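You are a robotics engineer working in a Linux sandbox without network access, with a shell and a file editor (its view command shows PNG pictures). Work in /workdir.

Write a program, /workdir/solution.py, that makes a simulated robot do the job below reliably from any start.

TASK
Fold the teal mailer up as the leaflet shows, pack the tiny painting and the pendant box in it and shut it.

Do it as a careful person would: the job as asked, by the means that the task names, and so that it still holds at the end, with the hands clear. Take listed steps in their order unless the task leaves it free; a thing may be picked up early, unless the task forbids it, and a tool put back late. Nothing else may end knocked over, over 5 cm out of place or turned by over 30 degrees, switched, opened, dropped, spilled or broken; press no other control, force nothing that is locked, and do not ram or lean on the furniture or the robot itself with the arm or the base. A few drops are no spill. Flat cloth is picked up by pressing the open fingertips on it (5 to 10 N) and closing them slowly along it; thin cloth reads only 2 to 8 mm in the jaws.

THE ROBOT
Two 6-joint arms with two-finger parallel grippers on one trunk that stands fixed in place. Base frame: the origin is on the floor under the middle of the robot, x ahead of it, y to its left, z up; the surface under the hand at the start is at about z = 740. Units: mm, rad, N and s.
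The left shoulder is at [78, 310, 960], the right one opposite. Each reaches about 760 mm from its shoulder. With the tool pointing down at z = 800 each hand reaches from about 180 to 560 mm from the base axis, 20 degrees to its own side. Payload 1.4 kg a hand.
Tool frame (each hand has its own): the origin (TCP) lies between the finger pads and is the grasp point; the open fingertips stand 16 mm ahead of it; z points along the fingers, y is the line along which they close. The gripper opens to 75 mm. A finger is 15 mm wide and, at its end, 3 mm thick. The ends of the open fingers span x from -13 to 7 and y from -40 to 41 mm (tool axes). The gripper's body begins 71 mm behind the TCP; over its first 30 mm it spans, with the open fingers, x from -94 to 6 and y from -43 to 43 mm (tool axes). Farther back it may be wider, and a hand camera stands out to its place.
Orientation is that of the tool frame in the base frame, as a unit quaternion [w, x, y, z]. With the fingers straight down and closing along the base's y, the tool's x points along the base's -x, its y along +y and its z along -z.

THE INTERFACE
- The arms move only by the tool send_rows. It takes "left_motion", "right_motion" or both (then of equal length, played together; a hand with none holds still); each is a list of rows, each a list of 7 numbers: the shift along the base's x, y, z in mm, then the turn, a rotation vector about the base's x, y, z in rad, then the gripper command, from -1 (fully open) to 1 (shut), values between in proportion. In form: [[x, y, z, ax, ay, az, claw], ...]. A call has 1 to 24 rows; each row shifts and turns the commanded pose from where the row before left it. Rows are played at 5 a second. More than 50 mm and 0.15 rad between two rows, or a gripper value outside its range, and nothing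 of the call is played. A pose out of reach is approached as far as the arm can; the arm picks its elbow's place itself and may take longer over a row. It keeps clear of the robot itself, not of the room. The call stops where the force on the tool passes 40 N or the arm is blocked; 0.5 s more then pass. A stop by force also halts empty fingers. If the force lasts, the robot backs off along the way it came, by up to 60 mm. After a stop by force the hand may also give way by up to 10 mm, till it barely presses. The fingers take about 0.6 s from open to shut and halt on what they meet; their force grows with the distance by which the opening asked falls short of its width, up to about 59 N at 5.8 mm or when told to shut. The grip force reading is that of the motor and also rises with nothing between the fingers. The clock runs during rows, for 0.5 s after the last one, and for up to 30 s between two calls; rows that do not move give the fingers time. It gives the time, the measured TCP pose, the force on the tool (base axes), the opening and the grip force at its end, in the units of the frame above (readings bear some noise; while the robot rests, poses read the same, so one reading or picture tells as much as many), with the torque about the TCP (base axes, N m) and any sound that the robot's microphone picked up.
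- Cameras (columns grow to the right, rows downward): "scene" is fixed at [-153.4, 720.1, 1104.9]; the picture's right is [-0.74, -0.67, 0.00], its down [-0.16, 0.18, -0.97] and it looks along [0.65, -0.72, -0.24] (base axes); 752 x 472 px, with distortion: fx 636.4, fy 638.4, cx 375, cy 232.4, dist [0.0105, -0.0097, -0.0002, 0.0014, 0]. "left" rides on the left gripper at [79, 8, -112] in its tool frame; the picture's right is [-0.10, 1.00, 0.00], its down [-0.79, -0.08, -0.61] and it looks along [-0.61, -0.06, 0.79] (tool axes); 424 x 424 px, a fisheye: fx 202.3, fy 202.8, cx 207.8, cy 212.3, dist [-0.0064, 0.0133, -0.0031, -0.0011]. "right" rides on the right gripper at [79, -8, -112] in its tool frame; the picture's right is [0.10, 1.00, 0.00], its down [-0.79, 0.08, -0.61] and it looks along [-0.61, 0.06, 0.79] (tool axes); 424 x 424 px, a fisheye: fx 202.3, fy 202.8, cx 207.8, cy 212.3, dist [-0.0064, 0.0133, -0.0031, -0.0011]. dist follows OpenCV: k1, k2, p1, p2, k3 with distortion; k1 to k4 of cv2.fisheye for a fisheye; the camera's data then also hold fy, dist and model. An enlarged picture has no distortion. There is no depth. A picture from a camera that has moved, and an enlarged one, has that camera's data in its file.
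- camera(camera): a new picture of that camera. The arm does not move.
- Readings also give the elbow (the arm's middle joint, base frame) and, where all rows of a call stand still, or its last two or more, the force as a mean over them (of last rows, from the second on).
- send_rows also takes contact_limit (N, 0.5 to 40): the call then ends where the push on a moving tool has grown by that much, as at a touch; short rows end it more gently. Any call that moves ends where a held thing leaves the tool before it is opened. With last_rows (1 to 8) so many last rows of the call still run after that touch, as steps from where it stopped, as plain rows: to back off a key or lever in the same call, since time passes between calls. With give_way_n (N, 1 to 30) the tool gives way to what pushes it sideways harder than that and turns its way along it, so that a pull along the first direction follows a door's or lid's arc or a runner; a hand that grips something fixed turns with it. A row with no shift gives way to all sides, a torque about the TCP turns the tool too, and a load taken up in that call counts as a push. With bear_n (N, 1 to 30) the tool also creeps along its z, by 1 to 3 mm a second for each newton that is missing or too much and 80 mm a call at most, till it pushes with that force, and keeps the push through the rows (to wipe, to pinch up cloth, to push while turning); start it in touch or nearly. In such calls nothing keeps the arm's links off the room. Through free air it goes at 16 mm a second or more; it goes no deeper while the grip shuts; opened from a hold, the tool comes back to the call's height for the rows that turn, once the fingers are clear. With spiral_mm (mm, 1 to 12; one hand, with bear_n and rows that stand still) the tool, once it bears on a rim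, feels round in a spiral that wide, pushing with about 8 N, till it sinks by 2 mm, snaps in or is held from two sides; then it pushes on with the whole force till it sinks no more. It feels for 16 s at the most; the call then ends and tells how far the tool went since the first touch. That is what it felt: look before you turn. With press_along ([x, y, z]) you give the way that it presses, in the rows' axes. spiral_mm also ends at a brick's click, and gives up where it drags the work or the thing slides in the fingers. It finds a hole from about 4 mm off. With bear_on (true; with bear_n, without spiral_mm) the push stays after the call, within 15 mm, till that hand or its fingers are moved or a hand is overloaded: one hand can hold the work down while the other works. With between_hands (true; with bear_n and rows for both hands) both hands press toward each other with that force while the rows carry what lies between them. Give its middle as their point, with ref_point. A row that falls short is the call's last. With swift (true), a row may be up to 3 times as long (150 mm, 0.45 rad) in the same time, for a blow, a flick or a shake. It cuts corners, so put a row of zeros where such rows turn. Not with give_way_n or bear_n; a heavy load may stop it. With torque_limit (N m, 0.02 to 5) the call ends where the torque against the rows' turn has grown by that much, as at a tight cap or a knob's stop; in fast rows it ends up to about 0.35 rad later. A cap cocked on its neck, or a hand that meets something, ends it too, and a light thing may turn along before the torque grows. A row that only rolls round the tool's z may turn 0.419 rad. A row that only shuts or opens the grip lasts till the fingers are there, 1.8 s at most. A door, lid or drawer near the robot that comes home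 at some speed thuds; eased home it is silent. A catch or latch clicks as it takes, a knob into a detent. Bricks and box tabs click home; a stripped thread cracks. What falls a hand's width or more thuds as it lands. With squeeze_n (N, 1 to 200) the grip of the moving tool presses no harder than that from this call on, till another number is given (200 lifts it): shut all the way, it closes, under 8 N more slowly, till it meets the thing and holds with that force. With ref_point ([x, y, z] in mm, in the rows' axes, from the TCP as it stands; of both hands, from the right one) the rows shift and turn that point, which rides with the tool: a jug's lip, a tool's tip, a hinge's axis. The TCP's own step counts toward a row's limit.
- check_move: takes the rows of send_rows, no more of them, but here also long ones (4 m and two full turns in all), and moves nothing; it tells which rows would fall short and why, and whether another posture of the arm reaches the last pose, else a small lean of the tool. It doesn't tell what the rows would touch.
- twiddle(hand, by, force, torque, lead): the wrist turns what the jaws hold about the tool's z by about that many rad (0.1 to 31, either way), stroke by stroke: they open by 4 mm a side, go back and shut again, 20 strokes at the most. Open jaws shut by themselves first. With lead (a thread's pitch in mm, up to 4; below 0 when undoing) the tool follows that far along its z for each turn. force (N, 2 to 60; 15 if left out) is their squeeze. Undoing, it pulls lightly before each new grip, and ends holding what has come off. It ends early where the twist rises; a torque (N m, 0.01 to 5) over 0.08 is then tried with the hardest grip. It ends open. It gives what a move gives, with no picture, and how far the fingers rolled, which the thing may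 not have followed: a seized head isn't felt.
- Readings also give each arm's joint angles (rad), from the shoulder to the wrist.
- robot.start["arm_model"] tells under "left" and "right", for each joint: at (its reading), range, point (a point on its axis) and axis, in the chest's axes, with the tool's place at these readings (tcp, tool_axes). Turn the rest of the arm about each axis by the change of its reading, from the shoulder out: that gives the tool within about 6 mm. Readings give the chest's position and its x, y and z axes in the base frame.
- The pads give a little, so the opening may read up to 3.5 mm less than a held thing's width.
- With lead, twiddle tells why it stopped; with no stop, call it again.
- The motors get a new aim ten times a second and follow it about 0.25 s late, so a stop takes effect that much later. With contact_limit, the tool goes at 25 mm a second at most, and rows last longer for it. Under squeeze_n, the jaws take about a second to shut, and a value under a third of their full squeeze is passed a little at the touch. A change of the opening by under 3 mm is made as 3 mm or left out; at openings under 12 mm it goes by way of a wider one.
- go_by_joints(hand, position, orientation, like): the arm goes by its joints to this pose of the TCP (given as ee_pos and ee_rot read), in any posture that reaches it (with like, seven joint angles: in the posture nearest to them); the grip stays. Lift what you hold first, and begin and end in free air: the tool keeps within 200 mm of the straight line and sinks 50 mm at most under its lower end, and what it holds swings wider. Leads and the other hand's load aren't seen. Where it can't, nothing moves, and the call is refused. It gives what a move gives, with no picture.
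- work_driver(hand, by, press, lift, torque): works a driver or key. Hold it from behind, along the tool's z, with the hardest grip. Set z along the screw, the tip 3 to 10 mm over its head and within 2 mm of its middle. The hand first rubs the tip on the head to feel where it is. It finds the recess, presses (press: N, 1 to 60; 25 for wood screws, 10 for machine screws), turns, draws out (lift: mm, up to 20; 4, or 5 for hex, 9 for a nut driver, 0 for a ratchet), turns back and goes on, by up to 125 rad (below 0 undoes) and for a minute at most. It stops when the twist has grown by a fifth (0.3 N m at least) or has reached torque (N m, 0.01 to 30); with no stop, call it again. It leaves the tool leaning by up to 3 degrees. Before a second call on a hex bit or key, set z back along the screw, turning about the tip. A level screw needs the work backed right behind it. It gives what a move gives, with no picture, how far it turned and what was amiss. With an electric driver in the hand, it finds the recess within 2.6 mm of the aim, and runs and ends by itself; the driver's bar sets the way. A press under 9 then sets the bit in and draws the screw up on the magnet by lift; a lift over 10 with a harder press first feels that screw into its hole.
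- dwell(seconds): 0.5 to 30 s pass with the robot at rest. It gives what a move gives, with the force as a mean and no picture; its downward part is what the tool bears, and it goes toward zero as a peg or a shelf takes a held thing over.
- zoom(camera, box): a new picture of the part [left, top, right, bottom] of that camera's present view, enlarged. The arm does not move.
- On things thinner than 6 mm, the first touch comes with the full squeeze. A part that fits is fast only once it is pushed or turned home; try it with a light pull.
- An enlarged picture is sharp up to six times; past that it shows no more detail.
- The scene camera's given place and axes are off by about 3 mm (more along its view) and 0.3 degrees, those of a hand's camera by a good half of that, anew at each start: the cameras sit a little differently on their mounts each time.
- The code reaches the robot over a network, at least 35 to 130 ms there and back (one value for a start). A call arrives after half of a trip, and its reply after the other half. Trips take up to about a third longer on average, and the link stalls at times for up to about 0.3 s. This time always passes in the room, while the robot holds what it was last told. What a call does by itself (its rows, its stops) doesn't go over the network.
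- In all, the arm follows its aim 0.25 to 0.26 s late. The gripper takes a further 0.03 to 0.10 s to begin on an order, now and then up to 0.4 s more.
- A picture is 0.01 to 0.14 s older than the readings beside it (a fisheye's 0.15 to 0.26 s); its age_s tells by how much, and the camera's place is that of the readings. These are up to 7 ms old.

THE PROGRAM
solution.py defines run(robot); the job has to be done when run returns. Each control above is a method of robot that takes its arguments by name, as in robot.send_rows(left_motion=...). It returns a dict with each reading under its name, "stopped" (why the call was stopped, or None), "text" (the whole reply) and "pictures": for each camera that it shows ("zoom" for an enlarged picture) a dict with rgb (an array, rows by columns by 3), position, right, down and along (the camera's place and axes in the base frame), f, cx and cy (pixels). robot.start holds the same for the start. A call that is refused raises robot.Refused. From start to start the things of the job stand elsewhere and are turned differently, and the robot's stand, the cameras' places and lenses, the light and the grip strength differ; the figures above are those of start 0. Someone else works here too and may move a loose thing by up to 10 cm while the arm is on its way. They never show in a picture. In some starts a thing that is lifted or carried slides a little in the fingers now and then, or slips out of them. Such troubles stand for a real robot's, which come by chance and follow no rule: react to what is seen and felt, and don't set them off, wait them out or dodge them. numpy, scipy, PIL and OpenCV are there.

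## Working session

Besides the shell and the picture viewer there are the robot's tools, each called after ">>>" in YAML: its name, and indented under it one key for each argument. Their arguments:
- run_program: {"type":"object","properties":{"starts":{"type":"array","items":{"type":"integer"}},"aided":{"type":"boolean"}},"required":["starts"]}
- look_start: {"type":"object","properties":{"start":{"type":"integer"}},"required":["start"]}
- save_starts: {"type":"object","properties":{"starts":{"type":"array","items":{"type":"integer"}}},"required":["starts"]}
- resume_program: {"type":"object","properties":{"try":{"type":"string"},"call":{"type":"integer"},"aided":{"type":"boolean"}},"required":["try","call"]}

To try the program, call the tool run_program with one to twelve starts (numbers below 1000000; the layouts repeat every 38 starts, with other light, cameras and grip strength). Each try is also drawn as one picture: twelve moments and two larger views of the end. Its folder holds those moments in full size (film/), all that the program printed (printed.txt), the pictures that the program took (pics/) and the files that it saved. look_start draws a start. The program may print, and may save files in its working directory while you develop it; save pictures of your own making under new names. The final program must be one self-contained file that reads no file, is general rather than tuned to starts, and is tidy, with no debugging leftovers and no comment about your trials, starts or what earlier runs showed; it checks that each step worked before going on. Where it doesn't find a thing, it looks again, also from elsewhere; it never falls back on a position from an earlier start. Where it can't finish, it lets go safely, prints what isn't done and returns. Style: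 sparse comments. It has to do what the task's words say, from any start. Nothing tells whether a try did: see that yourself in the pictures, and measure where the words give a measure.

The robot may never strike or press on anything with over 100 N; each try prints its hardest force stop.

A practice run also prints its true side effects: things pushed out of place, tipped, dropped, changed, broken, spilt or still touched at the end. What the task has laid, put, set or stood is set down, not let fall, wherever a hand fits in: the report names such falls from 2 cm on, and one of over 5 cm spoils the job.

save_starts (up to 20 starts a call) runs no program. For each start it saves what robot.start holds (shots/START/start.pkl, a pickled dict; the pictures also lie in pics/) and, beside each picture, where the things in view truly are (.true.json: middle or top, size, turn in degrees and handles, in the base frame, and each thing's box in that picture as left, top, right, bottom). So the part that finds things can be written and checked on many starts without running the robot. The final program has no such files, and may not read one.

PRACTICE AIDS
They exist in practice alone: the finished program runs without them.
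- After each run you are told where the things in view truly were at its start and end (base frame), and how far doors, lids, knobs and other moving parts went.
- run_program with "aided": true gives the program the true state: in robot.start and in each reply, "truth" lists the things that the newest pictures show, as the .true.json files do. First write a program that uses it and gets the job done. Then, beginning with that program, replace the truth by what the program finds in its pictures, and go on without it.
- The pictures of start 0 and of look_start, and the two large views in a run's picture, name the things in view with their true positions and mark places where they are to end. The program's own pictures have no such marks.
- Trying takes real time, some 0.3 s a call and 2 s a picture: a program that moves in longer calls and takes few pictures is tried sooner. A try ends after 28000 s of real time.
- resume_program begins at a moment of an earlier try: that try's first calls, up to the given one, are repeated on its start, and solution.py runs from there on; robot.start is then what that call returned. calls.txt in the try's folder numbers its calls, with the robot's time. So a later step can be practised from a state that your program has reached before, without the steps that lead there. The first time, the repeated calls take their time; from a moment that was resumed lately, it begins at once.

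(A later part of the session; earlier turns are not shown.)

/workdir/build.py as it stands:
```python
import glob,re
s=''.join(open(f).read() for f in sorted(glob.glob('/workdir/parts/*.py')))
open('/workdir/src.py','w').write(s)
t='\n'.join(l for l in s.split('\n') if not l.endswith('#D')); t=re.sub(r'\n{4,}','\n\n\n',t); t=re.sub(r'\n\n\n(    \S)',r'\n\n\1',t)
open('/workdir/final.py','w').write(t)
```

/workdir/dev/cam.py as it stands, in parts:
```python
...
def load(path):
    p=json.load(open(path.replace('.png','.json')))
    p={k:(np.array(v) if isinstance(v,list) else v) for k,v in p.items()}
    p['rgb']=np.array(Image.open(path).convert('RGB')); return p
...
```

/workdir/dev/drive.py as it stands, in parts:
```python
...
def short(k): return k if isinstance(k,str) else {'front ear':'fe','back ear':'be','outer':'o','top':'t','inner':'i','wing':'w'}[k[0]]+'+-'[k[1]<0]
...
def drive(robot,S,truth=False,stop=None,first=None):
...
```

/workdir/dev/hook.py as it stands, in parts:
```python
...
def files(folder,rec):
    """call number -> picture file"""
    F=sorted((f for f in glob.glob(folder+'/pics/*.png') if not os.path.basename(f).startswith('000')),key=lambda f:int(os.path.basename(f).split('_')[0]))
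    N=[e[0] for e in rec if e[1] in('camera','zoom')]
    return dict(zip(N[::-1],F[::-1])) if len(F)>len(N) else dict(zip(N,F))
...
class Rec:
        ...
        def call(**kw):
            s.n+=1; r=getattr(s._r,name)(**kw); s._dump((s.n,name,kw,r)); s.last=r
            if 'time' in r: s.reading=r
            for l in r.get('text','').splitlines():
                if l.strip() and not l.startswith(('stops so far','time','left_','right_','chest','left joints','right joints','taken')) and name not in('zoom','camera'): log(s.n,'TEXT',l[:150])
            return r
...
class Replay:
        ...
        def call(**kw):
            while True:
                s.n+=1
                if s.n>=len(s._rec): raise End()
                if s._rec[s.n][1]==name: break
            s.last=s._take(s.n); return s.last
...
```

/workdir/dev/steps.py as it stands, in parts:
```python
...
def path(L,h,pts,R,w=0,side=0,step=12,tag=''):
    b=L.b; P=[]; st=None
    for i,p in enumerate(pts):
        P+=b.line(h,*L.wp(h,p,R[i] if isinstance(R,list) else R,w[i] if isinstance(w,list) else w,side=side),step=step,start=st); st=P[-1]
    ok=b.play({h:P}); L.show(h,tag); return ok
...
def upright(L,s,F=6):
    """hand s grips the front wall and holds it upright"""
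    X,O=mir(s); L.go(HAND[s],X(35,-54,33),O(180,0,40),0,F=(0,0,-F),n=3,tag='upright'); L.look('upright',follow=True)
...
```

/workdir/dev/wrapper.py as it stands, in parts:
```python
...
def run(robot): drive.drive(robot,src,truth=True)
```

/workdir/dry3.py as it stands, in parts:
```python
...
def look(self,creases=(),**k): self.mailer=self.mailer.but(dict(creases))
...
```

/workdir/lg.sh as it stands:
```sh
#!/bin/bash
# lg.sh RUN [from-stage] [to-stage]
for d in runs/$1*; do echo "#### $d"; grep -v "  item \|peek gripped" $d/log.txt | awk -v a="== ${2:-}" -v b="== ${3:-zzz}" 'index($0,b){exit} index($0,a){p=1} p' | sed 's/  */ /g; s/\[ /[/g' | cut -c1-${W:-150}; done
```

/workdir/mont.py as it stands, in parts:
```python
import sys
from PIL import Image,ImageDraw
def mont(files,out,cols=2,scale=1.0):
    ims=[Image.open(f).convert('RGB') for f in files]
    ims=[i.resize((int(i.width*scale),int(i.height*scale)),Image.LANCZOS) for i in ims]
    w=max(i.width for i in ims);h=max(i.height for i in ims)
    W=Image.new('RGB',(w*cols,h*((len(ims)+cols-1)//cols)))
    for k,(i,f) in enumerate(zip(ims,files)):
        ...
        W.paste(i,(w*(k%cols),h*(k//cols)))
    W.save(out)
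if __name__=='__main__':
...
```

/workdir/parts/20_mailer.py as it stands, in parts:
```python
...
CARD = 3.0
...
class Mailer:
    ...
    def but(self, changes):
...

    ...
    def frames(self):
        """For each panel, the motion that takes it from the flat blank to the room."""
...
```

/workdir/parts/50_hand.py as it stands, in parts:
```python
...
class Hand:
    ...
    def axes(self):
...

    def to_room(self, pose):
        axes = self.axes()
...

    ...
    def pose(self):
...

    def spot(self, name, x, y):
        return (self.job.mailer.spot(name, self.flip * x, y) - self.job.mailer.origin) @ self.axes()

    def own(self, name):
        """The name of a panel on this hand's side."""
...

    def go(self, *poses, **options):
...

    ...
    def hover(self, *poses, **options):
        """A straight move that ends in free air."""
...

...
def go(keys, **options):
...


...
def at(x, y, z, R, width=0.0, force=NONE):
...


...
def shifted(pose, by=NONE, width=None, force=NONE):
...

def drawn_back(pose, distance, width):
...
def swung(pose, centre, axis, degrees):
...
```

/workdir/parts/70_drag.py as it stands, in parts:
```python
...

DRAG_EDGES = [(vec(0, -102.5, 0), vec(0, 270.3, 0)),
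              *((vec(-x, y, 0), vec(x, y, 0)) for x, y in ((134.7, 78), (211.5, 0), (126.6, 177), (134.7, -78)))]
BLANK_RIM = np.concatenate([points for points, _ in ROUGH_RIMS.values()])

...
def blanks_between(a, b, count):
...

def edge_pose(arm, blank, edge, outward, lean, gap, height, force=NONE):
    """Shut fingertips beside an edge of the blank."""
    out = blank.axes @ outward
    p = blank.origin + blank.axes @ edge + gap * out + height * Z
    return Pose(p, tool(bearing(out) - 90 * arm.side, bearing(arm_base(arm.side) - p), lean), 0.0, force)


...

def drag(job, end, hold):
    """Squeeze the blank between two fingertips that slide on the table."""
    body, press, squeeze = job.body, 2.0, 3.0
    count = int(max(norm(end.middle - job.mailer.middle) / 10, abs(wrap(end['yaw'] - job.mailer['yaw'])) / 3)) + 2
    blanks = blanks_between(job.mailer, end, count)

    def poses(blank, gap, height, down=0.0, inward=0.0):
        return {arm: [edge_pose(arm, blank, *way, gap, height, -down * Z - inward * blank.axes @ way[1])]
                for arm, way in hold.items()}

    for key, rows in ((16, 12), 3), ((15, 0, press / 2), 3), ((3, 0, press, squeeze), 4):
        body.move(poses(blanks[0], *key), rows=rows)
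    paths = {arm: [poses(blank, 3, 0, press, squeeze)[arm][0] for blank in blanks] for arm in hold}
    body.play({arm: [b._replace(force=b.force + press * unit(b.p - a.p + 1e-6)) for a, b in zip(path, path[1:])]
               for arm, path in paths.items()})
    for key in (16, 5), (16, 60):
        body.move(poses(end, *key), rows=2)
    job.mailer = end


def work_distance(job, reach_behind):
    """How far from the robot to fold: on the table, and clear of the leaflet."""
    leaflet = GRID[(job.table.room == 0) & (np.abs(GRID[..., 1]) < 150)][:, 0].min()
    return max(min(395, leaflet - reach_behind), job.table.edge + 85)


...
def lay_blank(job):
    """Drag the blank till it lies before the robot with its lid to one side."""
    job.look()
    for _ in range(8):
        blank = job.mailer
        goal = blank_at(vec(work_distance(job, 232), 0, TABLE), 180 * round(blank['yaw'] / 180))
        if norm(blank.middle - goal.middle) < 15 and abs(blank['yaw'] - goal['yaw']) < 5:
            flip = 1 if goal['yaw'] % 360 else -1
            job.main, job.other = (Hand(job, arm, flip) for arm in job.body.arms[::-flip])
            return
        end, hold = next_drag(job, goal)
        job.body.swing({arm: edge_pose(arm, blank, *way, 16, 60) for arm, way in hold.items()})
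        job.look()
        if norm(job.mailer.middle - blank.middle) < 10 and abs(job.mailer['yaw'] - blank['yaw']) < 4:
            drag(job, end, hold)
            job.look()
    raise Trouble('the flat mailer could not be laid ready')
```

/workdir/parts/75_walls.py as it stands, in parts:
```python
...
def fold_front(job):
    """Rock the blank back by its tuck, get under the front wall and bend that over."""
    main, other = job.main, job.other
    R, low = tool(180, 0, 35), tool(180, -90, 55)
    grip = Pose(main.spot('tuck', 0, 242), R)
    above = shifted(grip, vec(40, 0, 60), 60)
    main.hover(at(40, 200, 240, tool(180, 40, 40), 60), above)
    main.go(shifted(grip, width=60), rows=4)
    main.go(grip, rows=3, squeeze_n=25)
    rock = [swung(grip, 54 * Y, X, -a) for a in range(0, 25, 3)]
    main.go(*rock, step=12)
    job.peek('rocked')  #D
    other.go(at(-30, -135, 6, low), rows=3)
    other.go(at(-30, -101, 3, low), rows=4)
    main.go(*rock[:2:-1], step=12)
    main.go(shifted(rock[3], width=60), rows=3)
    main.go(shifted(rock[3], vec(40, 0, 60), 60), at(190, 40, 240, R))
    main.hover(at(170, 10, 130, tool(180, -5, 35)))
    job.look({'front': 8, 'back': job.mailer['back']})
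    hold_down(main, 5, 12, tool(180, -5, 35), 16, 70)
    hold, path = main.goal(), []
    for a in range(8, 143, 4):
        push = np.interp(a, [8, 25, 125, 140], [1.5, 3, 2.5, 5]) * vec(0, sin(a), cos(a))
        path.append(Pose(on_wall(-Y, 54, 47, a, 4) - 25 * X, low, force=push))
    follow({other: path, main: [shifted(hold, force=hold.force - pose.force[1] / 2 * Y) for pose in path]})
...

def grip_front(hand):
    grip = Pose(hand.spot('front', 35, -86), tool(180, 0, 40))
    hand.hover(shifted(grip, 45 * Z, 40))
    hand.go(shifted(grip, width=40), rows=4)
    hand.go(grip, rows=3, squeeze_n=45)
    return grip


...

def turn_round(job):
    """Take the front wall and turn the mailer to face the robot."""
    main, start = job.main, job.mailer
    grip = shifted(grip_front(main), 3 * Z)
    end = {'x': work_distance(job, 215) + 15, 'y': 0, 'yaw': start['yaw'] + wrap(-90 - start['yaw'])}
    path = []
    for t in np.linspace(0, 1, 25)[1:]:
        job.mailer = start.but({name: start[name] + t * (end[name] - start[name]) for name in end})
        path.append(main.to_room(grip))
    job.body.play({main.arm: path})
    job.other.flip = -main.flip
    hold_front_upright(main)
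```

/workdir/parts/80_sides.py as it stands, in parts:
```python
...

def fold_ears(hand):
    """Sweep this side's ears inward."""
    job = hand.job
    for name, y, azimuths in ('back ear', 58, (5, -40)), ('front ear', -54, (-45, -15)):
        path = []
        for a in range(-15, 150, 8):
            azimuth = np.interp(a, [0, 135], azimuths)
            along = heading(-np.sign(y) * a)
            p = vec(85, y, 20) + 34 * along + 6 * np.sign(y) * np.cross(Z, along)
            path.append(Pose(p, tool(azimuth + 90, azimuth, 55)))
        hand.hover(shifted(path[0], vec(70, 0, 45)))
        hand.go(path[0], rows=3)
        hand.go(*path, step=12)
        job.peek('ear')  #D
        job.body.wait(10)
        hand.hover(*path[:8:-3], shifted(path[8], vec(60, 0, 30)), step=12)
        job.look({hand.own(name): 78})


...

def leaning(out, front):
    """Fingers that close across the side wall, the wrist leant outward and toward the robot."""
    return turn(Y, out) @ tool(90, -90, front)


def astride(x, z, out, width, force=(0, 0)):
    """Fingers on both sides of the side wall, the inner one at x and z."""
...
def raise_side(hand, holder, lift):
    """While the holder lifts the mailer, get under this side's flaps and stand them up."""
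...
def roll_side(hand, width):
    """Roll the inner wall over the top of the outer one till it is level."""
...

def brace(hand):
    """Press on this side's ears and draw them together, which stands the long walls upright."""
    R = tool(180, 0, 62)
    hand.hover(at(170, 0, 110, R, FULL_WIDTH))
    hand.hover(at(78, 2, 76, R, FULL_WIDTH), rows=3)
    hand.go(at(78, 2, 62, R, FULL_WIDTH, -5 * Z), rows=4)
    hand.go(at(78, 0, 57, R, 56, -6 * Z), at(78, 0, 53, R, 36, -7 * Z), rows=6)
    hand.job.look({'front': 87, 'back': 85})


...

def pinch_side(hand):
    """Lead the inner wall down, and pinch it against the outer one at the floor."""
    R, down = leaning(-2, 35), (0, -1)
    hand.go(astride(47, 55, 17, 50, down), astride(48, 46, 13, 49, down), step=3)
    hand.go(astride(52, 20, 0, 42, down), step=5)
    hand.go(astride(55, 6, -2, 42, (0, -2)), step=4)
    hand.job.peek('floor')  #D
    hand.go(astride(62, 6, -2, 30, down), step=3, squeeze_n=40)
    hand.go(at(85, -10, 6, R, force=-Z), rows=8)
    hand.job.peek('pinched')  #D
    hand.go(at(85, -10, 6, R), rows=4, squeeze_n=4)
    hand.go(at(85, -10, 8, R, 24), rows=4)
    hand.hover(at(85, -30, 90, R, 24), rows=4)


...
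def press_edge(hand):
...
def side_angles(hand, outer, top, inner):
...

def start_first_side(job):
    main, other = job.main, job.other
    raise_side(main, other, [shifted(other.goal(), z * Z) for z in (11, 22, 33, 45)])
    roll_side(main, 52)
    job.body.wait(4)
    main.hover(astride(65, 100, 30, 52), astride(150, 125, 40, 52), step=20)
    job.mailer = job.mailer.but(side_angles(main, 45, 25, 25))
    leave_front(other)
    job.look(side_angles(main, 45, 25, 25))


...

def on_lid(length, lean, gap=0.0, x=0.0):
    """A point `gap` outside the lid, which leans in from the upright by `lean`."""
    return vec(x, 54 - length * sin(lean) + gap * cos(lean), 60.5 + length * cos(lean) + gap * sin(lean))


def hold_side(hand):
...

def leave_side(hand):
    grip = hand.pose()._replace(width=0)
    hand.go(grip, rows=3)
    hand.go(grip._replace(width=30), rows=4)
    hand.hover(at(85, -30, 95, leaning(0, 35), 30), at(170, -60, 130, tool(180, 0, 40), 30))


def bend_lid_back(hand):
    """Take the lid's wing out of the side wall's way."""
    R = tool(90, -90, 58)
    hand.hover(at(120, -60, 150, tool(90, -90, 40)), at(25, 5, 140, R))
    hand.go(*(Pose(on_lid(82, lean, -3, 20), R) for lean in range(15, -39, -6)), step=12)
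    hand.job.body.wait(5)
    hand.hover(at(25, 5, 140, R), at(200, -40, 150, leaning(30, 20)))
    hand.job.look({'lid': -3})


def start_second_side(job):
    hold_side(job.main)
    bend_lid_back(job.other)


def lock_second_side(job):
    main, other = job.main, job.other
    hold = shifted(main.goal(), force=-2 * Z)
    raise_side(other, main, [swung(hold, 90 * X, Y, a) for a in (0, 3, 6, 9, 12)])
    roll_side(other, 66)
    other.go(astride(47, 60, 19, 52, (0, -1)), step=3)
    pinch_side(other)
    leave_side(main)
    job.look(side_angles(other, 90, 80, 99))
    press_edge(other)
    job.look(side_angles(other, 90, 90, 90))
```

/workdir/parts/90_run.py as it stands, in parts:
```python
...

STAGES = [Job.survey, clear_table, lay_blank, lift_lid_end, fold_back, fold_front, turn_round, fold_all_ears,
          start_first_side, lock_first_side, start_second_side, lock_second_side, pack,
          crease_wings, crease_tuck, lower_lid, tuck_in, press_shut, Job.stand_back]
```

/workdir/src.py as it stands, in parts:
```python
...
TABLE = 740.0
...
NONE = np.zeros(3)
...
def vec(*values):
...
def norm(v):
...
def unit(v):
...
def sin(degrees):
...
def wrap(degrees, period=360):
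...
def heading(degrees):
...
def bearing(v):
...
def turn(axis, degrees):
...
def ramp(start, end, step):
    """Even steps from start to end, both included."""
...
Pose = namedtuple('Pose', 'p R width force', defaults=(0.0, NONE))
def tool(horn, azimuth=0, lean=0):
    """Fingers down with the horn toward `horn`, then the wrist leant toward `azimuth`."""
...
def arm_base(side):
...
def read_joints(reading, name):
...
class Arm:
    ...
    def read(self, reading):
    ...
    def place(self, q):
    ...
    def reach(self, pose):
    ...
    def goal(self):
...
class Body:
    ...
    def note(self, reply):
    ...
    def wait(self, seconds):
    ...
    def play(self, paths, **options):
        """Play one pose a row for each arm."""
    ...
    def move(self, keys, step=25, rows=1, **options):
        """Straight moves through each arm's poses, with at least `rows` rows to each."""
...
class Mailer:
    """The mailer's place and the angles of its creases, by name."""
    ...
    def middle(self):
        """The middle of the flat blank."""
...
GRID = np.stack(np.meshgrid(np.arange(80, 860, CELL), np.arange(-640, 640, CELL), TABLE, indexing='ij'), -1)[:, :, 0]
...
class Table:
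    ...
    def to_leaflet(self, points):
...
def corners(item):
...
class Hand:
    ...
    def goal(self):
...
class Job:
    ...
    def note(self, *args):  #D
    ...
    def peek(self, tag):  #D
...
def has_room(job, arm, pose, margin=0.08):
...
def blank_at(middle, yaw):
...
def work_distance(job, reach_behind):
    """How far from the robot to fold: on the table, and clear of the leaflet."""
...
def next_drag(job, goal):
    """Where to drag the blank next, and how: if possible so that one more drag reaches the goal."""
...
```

```bash
cd /workdir && cat > /tmp/dr.py <<'E'
import sys; sys.path[:0]=['/workdir/dev','/workdir']
import numpy as np, src as S, hook, pickle, glob
from src import *
for st,L in(('43',[(424,-21,-95),(387,35,-134),(371,19,-139)]),('44',[(367,-14,51),(394,-35,47),(404,-44,39),(442,-51,40),(399,-64,-1)]),('42',[(423,-19,141),(437,52,140),(368,55,164),(395,67,179)]),('38',[(429,-39,-107),(399,17,-139),(376,85,-168),(402,63,179)])):
    job=pickle.load(open('runs/067_start%s/state_40.pkl'%st,'rb'))[0]
    print(st,'edge',job.table.edge,'leaflet',GRID[(job.table.room == 0) & (np.abs(GRID[..., 1]) < 150)][:, 0].min())
    for x,y,yaw in L:
        job.mailer=b=Mailer({'x':x,'y':y,'yaw':yaw}); goal=blank_at(vec(work_distance(job, 232), 0, TABLE), 180 * round(b['yaw'] / 180))
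        try:
            end,hold=next_drag(job,goal); print('  at',b.middle[:2],yaw,'->',end.middle[:2],round(end['yaw']),[(w[0][:2],w[2]) for w in hold.values()])
        except Trouble: print('  at',b.middle[:2],yaw,'none; goal',goal.middle[:2])
E
python3 /tmp/dr.py | sed 's/array//g'
```

```text
43 edge 292.0 leaflet 776.0
  at [488.8 -26.7] -95 -> [441.9 -13.3] -138 [(([-134.7,   78. ]), 16), (([134.7,  78. ]), 0)]
  at [433.8 -10.2] -134 -> [425.   0.] -146 [(([-134.7,   78. ]), 12), (([134.7,  78. ]), 0)]
  at [413.6 -30.1] -139 none; goal [395.   0.]
44 edge 200.0 leaflet 700.0
  at [316.5  26.9] 51 -> [365.   0.] 41 [(([134.7, -78. ]), 28), (([-134.7,  -78. ]), 0)]
  at [346.5   9.3] 47 -> [370.7   4.7] 35 [(([134.7, -78. ]), 28), (([-134.7,  -78. ]), 0)]
  at [363.1   6.5] 39 -> [395.  -0.] 39 [(([134.7,  78. ]), 0), (([-134.7,   78. ]), 0)]
  at [400.2  -1.2] 40 -> [395.   0.] 0 [(([  0. , 270.3]), 0), (([   0. , -102.5]), 4)]
  at [400.1   1. ] -1 none; goal [395.   0.]
42 edge 204.0 leaflet 648.0
  at [382.1 -69.5] 141 -> [395.  -0.] 141 [(([134.7,  78. ]), 0), (([-134.7,   78. ]), 4)]
  at [395.2   2.2] 140 -> [395.   0.] 180 [(([   0. , -102.5]), 0), (([  0. , 270.3]), 0)]
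  at [350.1  -7.5] 164 -> [395.   0.] 180 [(([   0. , -102.5]), 0), (([  0. , 270.3]), 0)]
  at [393.9   2. ] 179 none; goal [395.   0.]
38 edge 296.0 leaflet 780.0
  at [491.2 -58. ] -107 -> [443.1 -29. ] -138 [(([-134.7,   78. ]), 16), (([134.7,  78. ]), 0)]
  at [441.6 -32.1] -139 -> [395.   0.] -180 [(([   0. , -102.5]), 0), (([  0. , 270.3]), 12)]
  at [389.5  21.4] -168 -> [395.   0.] -180 [(([   0. , -102.5]), 0), (([  0. , 270.3]), 0)]
  at [400.9  -2. ] 179 none; goal [395.   0.]
```

View /workdir/runs/067_start43/film.png

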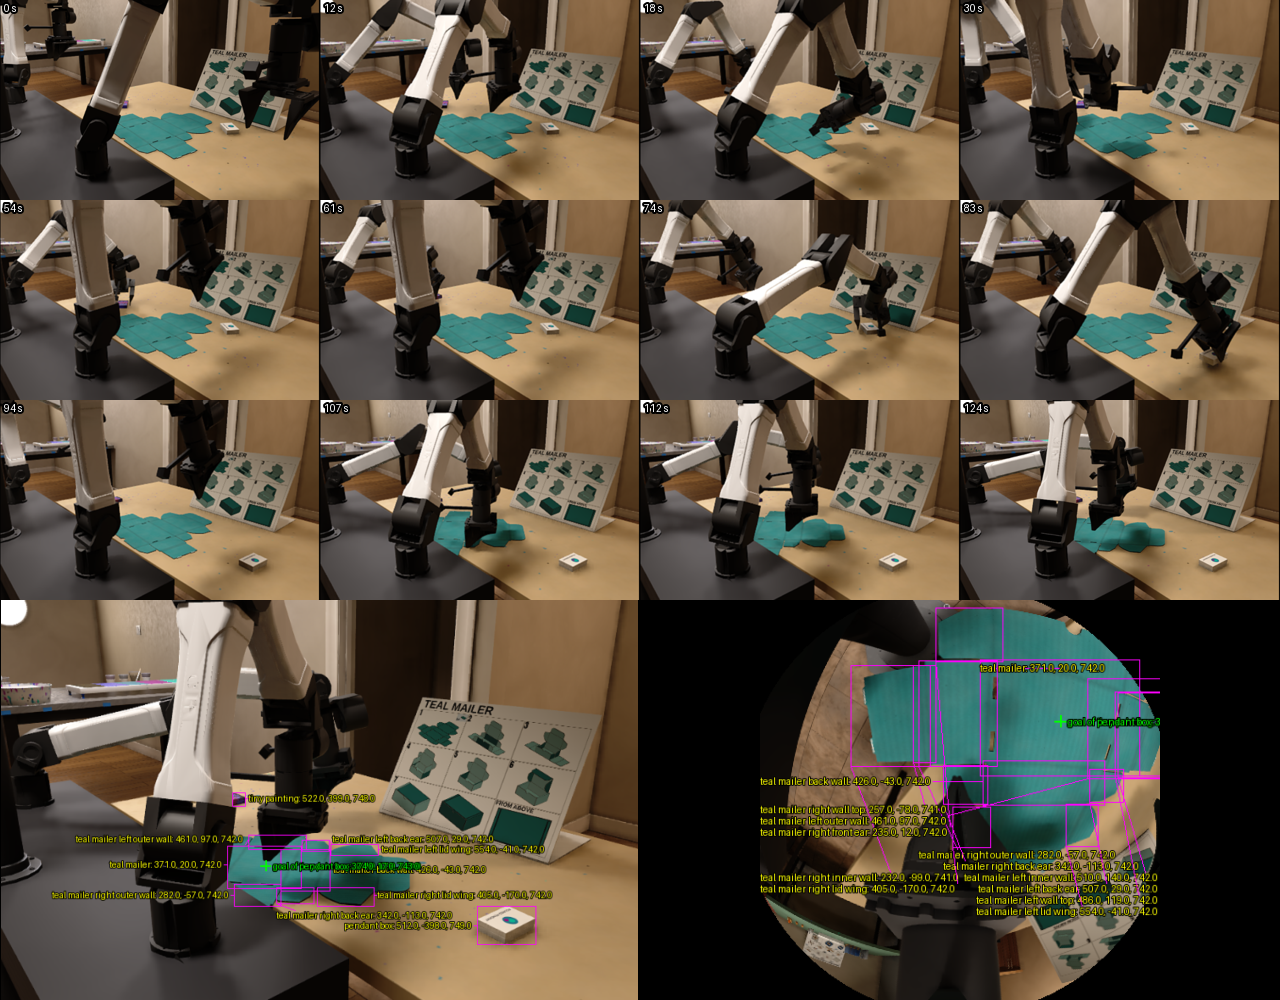

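```bash
cd /workdir && cat > /tmp/dr2.py <<'E'
import sys; sys.path[:0]=['/workdir/dev','/workdir']
import numpy as np, src as S, hook, pickle, glob
from src import *
for st,L in(('43',[(81,424,-21,-95),(96,387,35,-134),(106,371,19,-139)]),('44',[(81,367,-14,51),(96,394,-35,47),(111,404,-44,39),(126,442,-51,40),(136,399,-64,-1)]),('42',[(98,423,-19,141),(113,437,52,140),(128,368,55,164),(138,395,67,179)]),('38',[(82,429,-39,-107),(97,399,17,-139),(112,376,85,-168),(122,402,63,179)])):
    job=pickle.load(open('runs/067_start%s/state_40.pkl'%st,'rb'))[0]; rec=hook.read('runs/067_start'+st)
    for (n,x,y,yaw),(_,x1,y1,yaw1) in zip(L,L[1:]):
        if st=='38' and yaw1>0: yaw1-=360
        job.mailer=b=Mailer({'x':x,'y':y,'yaw':yaw}); got=Mailer({'x':x1,'y':y1,'yaw':yaw1}); goal=blank_at(vec(work_distance(job, 232), 0, TABLE), 180 * round(b['yaw'] / 180))
        end,hold=next_drag(job,goal); o=[]
        for k,ref in((n+2,b),(n+3,b),(n+4,end),(n+4,got)):
            for arm,(edge,out,lean) in hold.items():
                p=arm.place(read_joints(rec[k][3],arm.name))[0]; d=(p-ref.origin)@ref.axes-edge
                o.append('%s(%.0f %.0f %.1f)'%(arm.name[0],d@out,d@np.cross(Z,out),d[2]))
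            o.append('|')
        print(st,[w[2] for w in hold.values()],*o)
E
python3 /tmp/dr2.py | sed 's/array//g'
```

```text
43 [16, 0] l(11 3 1.7) r(13 -4 -0.1) | l(3 5 2.4) r(-4 -4 0.0) | l(-1 -3 2.2) r(5 -7 0.4) | l(1 -19 2.2) r(2 -7 0.4) |
43 [12, 0] l(16 3 1.2) r(18 -4 0.1) | l(2 0 3.2) r(-16 0 4.3) | l(-21 -15 1.4) r(-18 -9 5.3) | l(3 -12 1.4) r(-47 -38 5.3) |
44 [28, 0] l(13 2 2.3) r(14 -2 0.2) | l(6 -0 5.3) r(-5 -0 1.9) | l(7 11 4.2) r(-5 -1 0.6) | l(-2 -23 4.2) r(4 5 0.6) |
44 [28, 0] l(18 2 4.3) r(14 -3 0.3) | l(6 -0 4.7) r(-6 1 1.0) | l(4 10 3.7) r(-3 3 0.9) | l(-0 -5 3.7) r(1 1 0.9) |
44 [0, 0] l(16 2 -0.1) r(17 -3 0.0) | l(4 -0 0.8) r(-2 -2 1.0) | l(5 -1 0.2) r(-1 4 0.1) | l(1 1 0.2) r(2 -2 0.1) |
44 [0, 4] l(13 2 1.3) r(17 -3 1.4) | l(-4 0 1.4) r(8 -1 2.3) | l(3 -3 0.1) r(2 7 1.6) | l(2 5 0.1) r(3 5 1.6) |
42 [0, 4] l(21 2 -0.8) r(12 0 0.3) | l(-3 -1 0.8) r(6 3 1.3) | l(0 -2 -0.2) r(3 -0 1.0) | l(-1 2 -0.2) r(5 0 1.0) |
42 [0, 0] l(20 4 0.3) r(16 -2 0.6) | l(-0 0 1.4) r(-18 3 3.7) | l(-7 -3 0.4) r(-12 17 0.3) | l(7 0 0.4) r(-43 111 0.3) |
42 [0, 0] l(15 2 -0.3) r(13 -1 -0.8) | l(6 2 -0.5) r(-3 3 -0.2) | l(7 -1 0.1) r(1 -0 -0.9) | l(5 0 0.1) r(3 4 -0.9) |
38 [16, 0] l(10 5 1.8) r(15 -3 -0.8) | l(-1 6 1.6) r(-2 -4 -0.7) | l(-3 2 2.2) r(3 -4 0.9) | l(0 5 2.2) r(0 -4 0.9) |
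38 [0, 12] l(17 3 0.1) r(14 -5 1.4) | l(-15 -1 4.3) r(3 -2 2.3) | l(-8 -16 2.9) r(-14 -5 1.9) | l(-37 -50 2.9) r(3 -44 1.9) |
38 [0, 0] l(18 2 -0.1) r(11 -2 -0.2) | l(1 1 0.9) r(1 -2 -0.5) | l(0 -14 0.4) r(3 -2 0.6) | l(2 -5 0.4) r(1 -4 0.6) |
```

```bash
cd /workdir && cat > pic.py <<'E'
"""pic.py RUNDIR cols scale call... -> /tmp/m.png, and the true angles known at those calls"""
import sys,glob; sys.path[:0]=['/workdir/dev']
import hook,drive,subprocess
d=glob.glob('runs/'+sys.argv[1]+'*')[0]; rec=hook.read(d); F=hook.files(d,rec); R={e[0]:e[3] for e in rec}; N=[int(a) for a in sys.argv[4:]]
for n in N: print(n,' '.join('%s=%.0f'%(drive.short(drive.NAMES[t['name'][12:]]),t['now']) for t in R[n].get('truth') or [] if 'now' in t))
subprocess.run(['python3','mont.py','/tmp/m.png',sys.argv[2],sys.argv[3]]+[F[n] for n in N])
E
python3 pic.py 067_start42 3 0.9 301 302 303 306 310 313
```

```text
301 fe-=80 be-=77 o-=0 i+=12 w-=0 t-=0 t+=39 i-=-0 front=93 w+=0 o+=45 back=73
302 fe-=80 be-=77 o-=0 i+=12 w-=0 t-=0 t+=39 i-=-0 front=93 w+=0 o+=45 back=73
303 fe-=80 be-=77 o-=0 i+=12 w-=0 t-=0 t+=39 i-=-0 front=93 w+=0 o+=45 back=73
306 t+=67 i+=25 fe-=80 fe+=90 o+=90 be-=77 o-=0 be+=99 w-=0 t-=0 front=93 w+=0
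310 i+=98 fe+=90 o+=90 t+=46 fe-=82 be+=93 be-=77 o-=0 front=92 w-=0 t-=0 back=74
313 fe+=90 o+=90 i+=118 fe-=83 t+=45 be+=89 be-=77 o-=0 w-=0 t-=0 front=92 back=74
```

View /tmp/m.png

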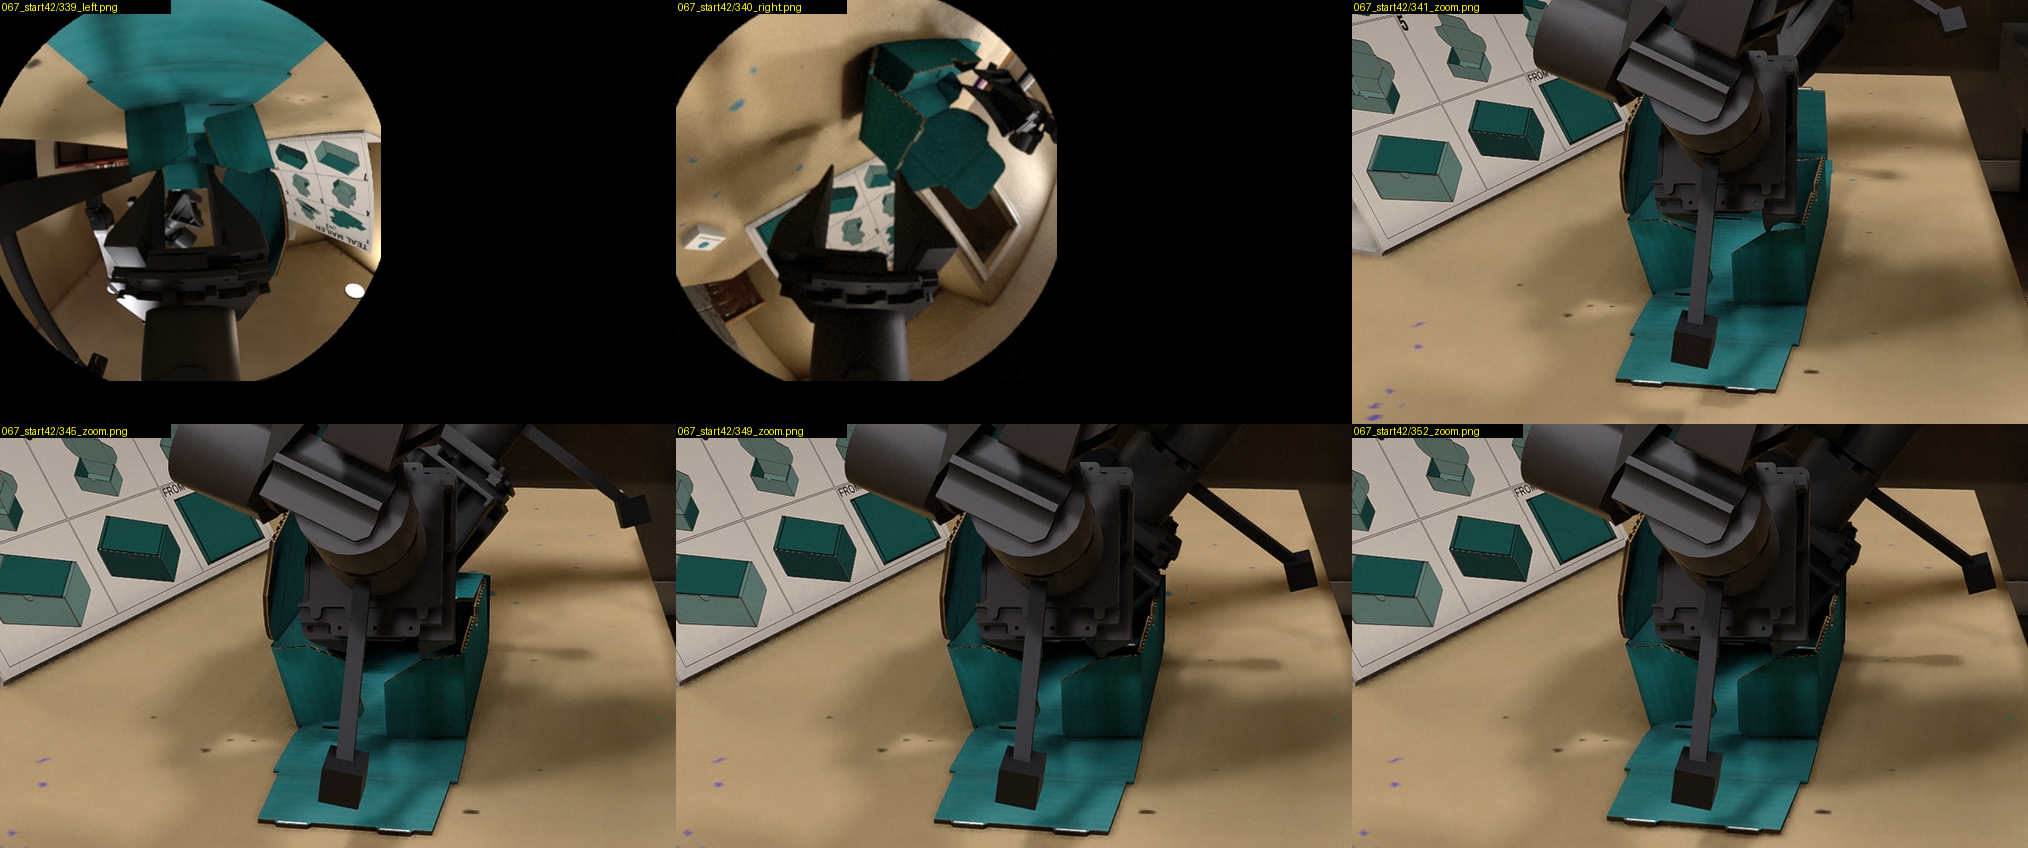

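```bash
cd /workdir
python3 - <<'E'
def sub(f,a,b):
    s=open(f).read(); assert s.count(a)==1,(f,a,s.count(a)); open(f,'w').write(s.replace(a,b))
def between(f,a,b,new):
    s=open(f).read(); i=s.index(a); j=s.index(b,i) if b else len(s); open(f,'w').write(s[:i]+new+s[j:])
f='parts/70_drag.py'
between(f,'DRAG_EDGES','BLANK_RIM','''# A nook is an inward corner of the blank's outline: where a fingertip sits in it, and the way out of it.
Nook = namedtuple('Nook', 'p out')
NOOKS = {'notch': (0, -107, -90), 'front': (140, -60.5, -45), 'back': (140, 60.5, 45), 'wing': (97, 117.5, 20),
         'tuck': (77.5, 218, 37)}
NOOK_PAIRS = [[Nook(vec(s * x, y, 0), heading(out) * (s, 1, 1)) for s, (x, y, out) in ((-side, NOOKS[a]), (side, NOOKS[b]))]
              for a, b in [('wing', 'wing'), ('front', 'back'), ('front', 'wing'), ('front', 'tuck'), ('notch', 'back'),
                           ('notch', 'wing'), ('notch', 'tuck')] for side in (1, -1)][1:]
''')
between(f,'def edge_pose','def work_distance','''def nook_pose(arm, blank, nook, toward, lean, gap, height, force=NONE):
    """Shut fingertips in a nook of the blank, facing the other hand's."""
    p = blank.origin + blank.axes @ (nook.p + gap * nook.out) + (height + 6 * sin(lean)) * Z
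    horn = bearing(blank.axes @ toward) + 90 * arm.side
    return Pose(p, tool(horn, bearing(arm_base(arm.side) - p), lean), 0.0, force)


def drag_hold(job, start, end):
    """For each arm a nook, the direction to the other's and the tool's lean with which to drag, or None."""
    blanks = blanks_between(start, end, 4)
    gaps = [job.table.to_leaflet(blank.origin + BLANK_RIM @ blank.axes.T).min() for blank in blanks]
    if min(gaps[1:]) < min(gaps[0], 12):
        return None

    def fits(arm, nook, toward, lean):
        poses = [nook_pose(arm, blank, nook, toward, lean, 10, 0) for blank in blanks]
        return (all(pose.p[0] > job.table.edge + 18 and has_room(job, arm, pose, 0.15) for pose in poses)
                and all(arm.reach(shifted(poses[i], 45 * Z)) > 0.05 for i in (0, -1)))

    holds = []
    for a, b in NOOK_PAIRS:
        if (blanks[1].axes @ (a.p - b.p))[1] < 0:
            a, b = b, a
        spread = min((blank.axes @ (a.p - b.p))[1] for blank in blanks)
        if spread > max(140, 0.5 * norm(a.p - b.p)):
            hold = {}
            for arm, nook, toward in zip(job.body.arms, (a, b), (unit(b.p - a.p), unit(a.p - b.p))):
                hold[arm] = nook, toward, next((lean for lean in (0, 7, 14, 21) if fits(arm, nook, toward, lean)), None)
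            leans = [lean for *_, lean in hold.values()]
            if None not in leans:
                holds.append((max(leans) - spread / 20, hold))
    return min(holds, key=lambda item: item[0])[1] if holds else None


def drag(job, end, hold):
    """Cage the blank between two fingertips that slide on the table."""
    body, press, squeeze = job.body, 3.5, 1.5
    count = int(max(norm(end.middle - job.mailer.middle) / 10, abs(wrap(end['yaw'] - job.mailer['yaw'])) / 3)) + 2
    blanks = blanks_between(job.mailer, end, count)

    def poses(blank, gap, height, down=0.0, inward=0.0):
        return {arm: [nook_pose(arm, blank, *way, gap, height, inward * blank.axes @ way[1] - down * Z)]
                for arm, way in hold.items()}

    for key, rows in ((14, 12), 3), ((13, 0, press), 3), ((0, 0, press, squeeze), 4):
        body.move(poses(blanks[0], *key), rows=rows)
    paths = {arm: [poses(blank, 0, 0, press, squeeze)[arm][0] for blank in blanks] for arm in hold}
    body.play({arm: [b._replace(force=b.force + 0.8 * press * unit(b.p - a.p + 1e-6)) for a, b in zip(path, path[1:])]
               for arm, path in paths.items()})
    job.note('tips', *(np.rint(end.axes.T @ (arm.pose().p - arm.goal().p)) for arm in hold))  #D
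    for key in (6, 0, 0.5), (10, 8), (14, 45):
        body.move(poses(end, *key), rows=2)
    job.mailer = end


''')
sub(f,"edge_pose(arm, blank, *way, 16, 60)","nook_pose(arm, blank, *way, 14, 45)")
sub(f,"            drag(job, end, hold)\n","            job.note('drag to', np.rint([end['x'], end['y'], end['yaw']]), [(*way[0].p[:2].tolist(), way[2]) for way in hold.values()])  #D\n            drag(job, end, hold)\n")

f='parts/50_hand.py'
sub(f,'''    def spot(self, name, x, y):
        return (self.job.mailer.spot(name, self.flip * x, y) - self.job.mailer.origin) @ self.axes()
''','''    def spot(self, name, x, y, gap=0.0, bent=None):
        """A point of the flat blank, `gap` outside its panel, as that lies now or when bent to an angle."""
        mailer = self.job.mailer if bent is None else self.job.mailer.but({name: bent})
        return (mailer.spot(name, self.flip * x, y, gap) - mailer.origin) @ self.axes()
''')
sub('parts/20_mailer.py','''    def spot(self, name, x, y):
        R, t = self.frames()[name]
        return R @ vec(x, y, CARD / 2) + t''','''    def spot(self, name, x, y, gap=0.0):
        R, t = self.frames()[name]
        return R @ vec(x, y, CARD / 2 - gap) + t''')
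f='parts/75_walls.py'
sub(f,'''    R, low = tool(180, 0, 35), tool(180, -90, 55)
    grip = Pose(main.spot('tuck', 0, 242), R)
    above = shifted(grip, vec(40, 0, 60), 60)
    main.hover(at(40, 200, 240, tool(180, 40, 40), 60), above)
''','''    R, low = tool(180, 0, 35), tool(180, -90, 55)
    lean = job.mailer['back'] + job.mailer['lid'] + job.mailer['tuck'] - 90
    grip = Pose(main.spot('tuck', 0, 242), turn(X, lean) @ R)
    main.hover(at(40, 200, 240, tool(180, 40, 40), 60), drawn_back(grip, 70, 60))
''')
sub(f,"main.go(shifted(rock[3], vec(40, 0, 60), 60), at(190, 40, 240, R))","main.go(drawn_back(rock[3], 70, 60), at(190, 40, 240, R))")
between(f,'def grip_front',None,'''def turn_round(job):
    """Take the front wall, turn the mailer to face the robot and hold it there."""
    main, start, R = job.main, job.mailer, tool(180, 0, 40)
    grip = Pose(main.spot('front', 35, -86), turn(X, 90 - start['front']) @ R)
    main.hover(shifted(grip, 45 * Z, 40))
    main.go(shifted(grip, width=40), rows=4)
    main.go(grip, rows=3, squeeze_n=45)
    end = {'x': work_distance(job, 215) + 15, 'y': 0, 'yaw': start['yaw'] + wrap(-90 - start['yaw'])}
    path = []
    for t in np.linspace(0, 1, 25)[1:]:
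        job.mailer = start.but({name: start[name] + t * (end[name] - start[name]) for name in end})
        path.append(main.to_room(shifted(grip, 3 * Z)))
    job.body.play({main.arm: path})
    job.other.flip = -main.flip
    main.go(Pose(main.spot('front', 35, -86, bent=88), turn(X, 2) @ R, force=-6 * Z), rows=3)
    job.look({'front': 88, 'back': start['back']})


def leave_front(hand):
    grip = hand.pose()._replace(R=hand.goal().R, width=30)
    hand.go(grip, rows=3)
    hand.hover(shifted(grip, vec(45, 0, 70)), at(200, -60, 130, tool(180, 0, 40)))
''')
f='parts/80_sides.py'
between(f,'def fold_ears','def leaning','''def fold_ears(hand):
    """Sweep this side's ears inward."""
    job = hand.job
    for name, y, azimuths in (hand.own('back ear'), 73, (5, -40)), (hand.own('front ear'), -73, (-45, -15)):
        path = []
        for a in range(-30, 150, 8):
            azimuth = np.interp(a, [0, 135], azimuths)
            path.append(Pose(hand.spot(name, 119, y, 7, a), tool(azimuth + 90, azimuth, 55)))
        hand.hover(shifted(path[0], vec(70, 0, 45)))
        hand.go(path[0], rows=3)
        hand.go(*path, step=12)
        job.peek('ear')  #D
        job.body.wait(10)
        hand.hover(*path[:10:-3], shifted(path[10], vec(60, 0, 30)), step=12)
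        job.look({name: 78})


''')
between(f,'def brace','def pinch_side','''def clasp(hand):
    """Pinch both of this side's ears and wipe them down, which stands the long walls upright."""
    R = leaning(0, 50)
    hand.hover(at(110, -10, 100, R, 40), at(90, 17, 70, R, 40))
    hand.go(at(90, 17, 28, R, 40), rows=4)
    hand.go(at(85, 17, 28, R), rows=8, squeeze_n=6)
    hand.job.peek('clasp')  #D
    hand.go(at(85, 16, 24, R, force=-4 * Z), at(85, 15, 12, R, force=-5 * Z), rows=4)
    hand.job.peek('wiped')  #D
    hand.go(at(85, 15, 13, R, force=-Z), rows=3)
    hand.go(hand.goal(), rows=4, squeeze_n=45)
    hand.go(hand.pose()._replace(R=R, width=0, force=-5 * Z), rows=3)
    hand.job.look({'front': 90, 'back': 90, hand.own('front ear'): 90, hand.own('back ear'): 90})


''')
between(f,'def start_first_side','def on_lid','')
between(f,'def leave_side',None,'''def leave_side(hand):
    grip = hand.pose()._replace(R=hand.goal().R, width=0)
    hand.go(grip, rows=3)
    hand.go(grip._replace(width=30), rows=4)
    hand.hover(at(85, -10, 95, grip.R, 30), at(170, -60, 130, tool(180, 0, 40), 30))


def bend_lid_back(hand):
    """Take the lid's wings out of the side walls' way."""
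    job, R = hand.job, tool(115, -65, 58)
    start = job.mailer['lid'] + job.mailer['back'] - 90
    before = Pose(on_lid(82, start, -25, 60), R)
    hand.hover(shifted(before, vec(50, -40, 0)), before)
    hand.go(*(Pose(on_lid(82, lean, -3, 60), R) for lean in ramp(start, -36, 6)), step=12)
    job.peek('lid back')  #D
    job.body.wait(5)
    hand.hover(Pose(on_lid(82, 0, -25, 60), R), at(200, -40, 150, leaning(30, 20)))
    job.look({'lid': -3})


def close_side(hand, holder, pivot, tilt):
    job, hold = hand.job, holder.goal()
    raise_side(hand, holder, [swung(shifted(hold), pivot * X, Y, a) for a in np.linspace(0, tilt, 5)])
    roll_side(hand, 66)
    hand.go(astride(47, 60, 19, 52, (0, -1)), step=3)
    pinch_side(hand)
    job.look(side_angles(hand, 90, 80, 99))
    press_edge(hand)
    job.look(side_angles(hand, 90, 90, 90))


def fold_far_ears(job):
    fold_ears(job.other)


def clasp_far_ears(job):
    clasp(job.other)
    leave_front(job.main)
    job.look({'front': 90, 'back': 90})


def fold_near_ears(job):
    bend_lid_back(job.main)
    fold_ears(job.main)


def close_first_side(job):
    close_side(job.main, job.other, 214, 8)


def change_sides(job):
    leave_side(job.other)
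    job.look({job.other.own('front ear'): 80, job.other.own('back ear'): 80, 'front': 90, 'back': 90})
    hold_side(job.main)


def close_second_side(job):
    close_side(job.other, job.main, 90, 12)
    leave_side(job.main)
''')
sub('parts/90_run.py','''fold_all_ears,
          start_first_side, lock_first_side, start_second_side, lock_second_side, pack,''','''fold_far_ears,
          clasp_far_ears, fold_near_ears, close_first_side, change_sides, close_second_side, pack,''')
E
python3 build.py; cat dry3.py
```

```text
"""offline reach check of the stages with a perfect robot"""
import sys; sys.path[:0]=['/workdir/dev','/workdir']
import src as S, hook, pickle, numpy as np, traceback
from src import *
np.set_printoptions(precision=1,suppress=True,linewidth=200)
class Fake:
    def __init__(s): s.start=pickle.load(open('shots/5/start.pkl','rb'))
def make(x,yaw,edge=290,leaf=760):
    job=Job(Fake()); job.mailer=blank_at(vec(x,0,TABLE),yaw); t=job.table=Table.__new__(Table); t.edge=edge; t.room=distance_to((GRID[...,0]>=leaf)&(np.abs(GRID[...,1])<200)); return job
W={}
def send(self,commands,**o):
    for i in range(len(next(iter(commands.values())))):
        B={}
        for a in self.arms:
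            q=commands[a][i][0] if a in commands else a.command; B[a]=arm_balls(a.side,q)
            W['reach']=min(W.get('reach',9),inverse(a.side,*forward(a.side,q))[1]); W['plat']=min(W.get('plat',999),platform_gap(*B[a])); W['table']=min(W.get('table',999),(B[a][0][2:,2]-TABLE-B[a][1][2:]).min())
            W['xmax']=max(W.get('xmax',0),(B[a][0][:,0]+B[a][1]).max())
        (c,r),(d,s)=B.values(); W['gap']=min(W.get('gap',999),(np.linalg.norm(c[:,None]-d,axis=-1)-r[:,None]-s).min()); W['rows']=W.get('rows',0)+1
    for a in self.arms: a.q=a.aim+BACKLASH*a.way; a.opening=a.width if a.width else 47
S.Body.send=send; S.Body.wait=lambda s,t:None
def look(self,creases=(),**k): self.mailer=self.mailer.but(dict(creases))
S.Job.look=look; S.spot_item=lambda job,name,near=None: job.items[name]
if __name__=='__main__':
  for x,yaw,edge,leaf in eval(sys.argv[1]):
    job=make(x,yaw,edge,leaf); job.stand_back(); job.items={'painting':Item('painting',vec(520,400,TABLE),0),'pendant box':Item('pendant box',vec(520,-400,TABLE),0)}; print(x,yaw)
    for f in STAGES[2:]:
        W.clear()
        try: f(job)
        except Trouble as e: print('TROUBLE',e,traceback.format_exc().splitlines()[3:7])
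        if W: print('  %-18s'%f.__name__,' '.join('%s %.2f'%kv if kv[0]=='reach' else '%s %.0f'%kv for kv in W.items()))
```

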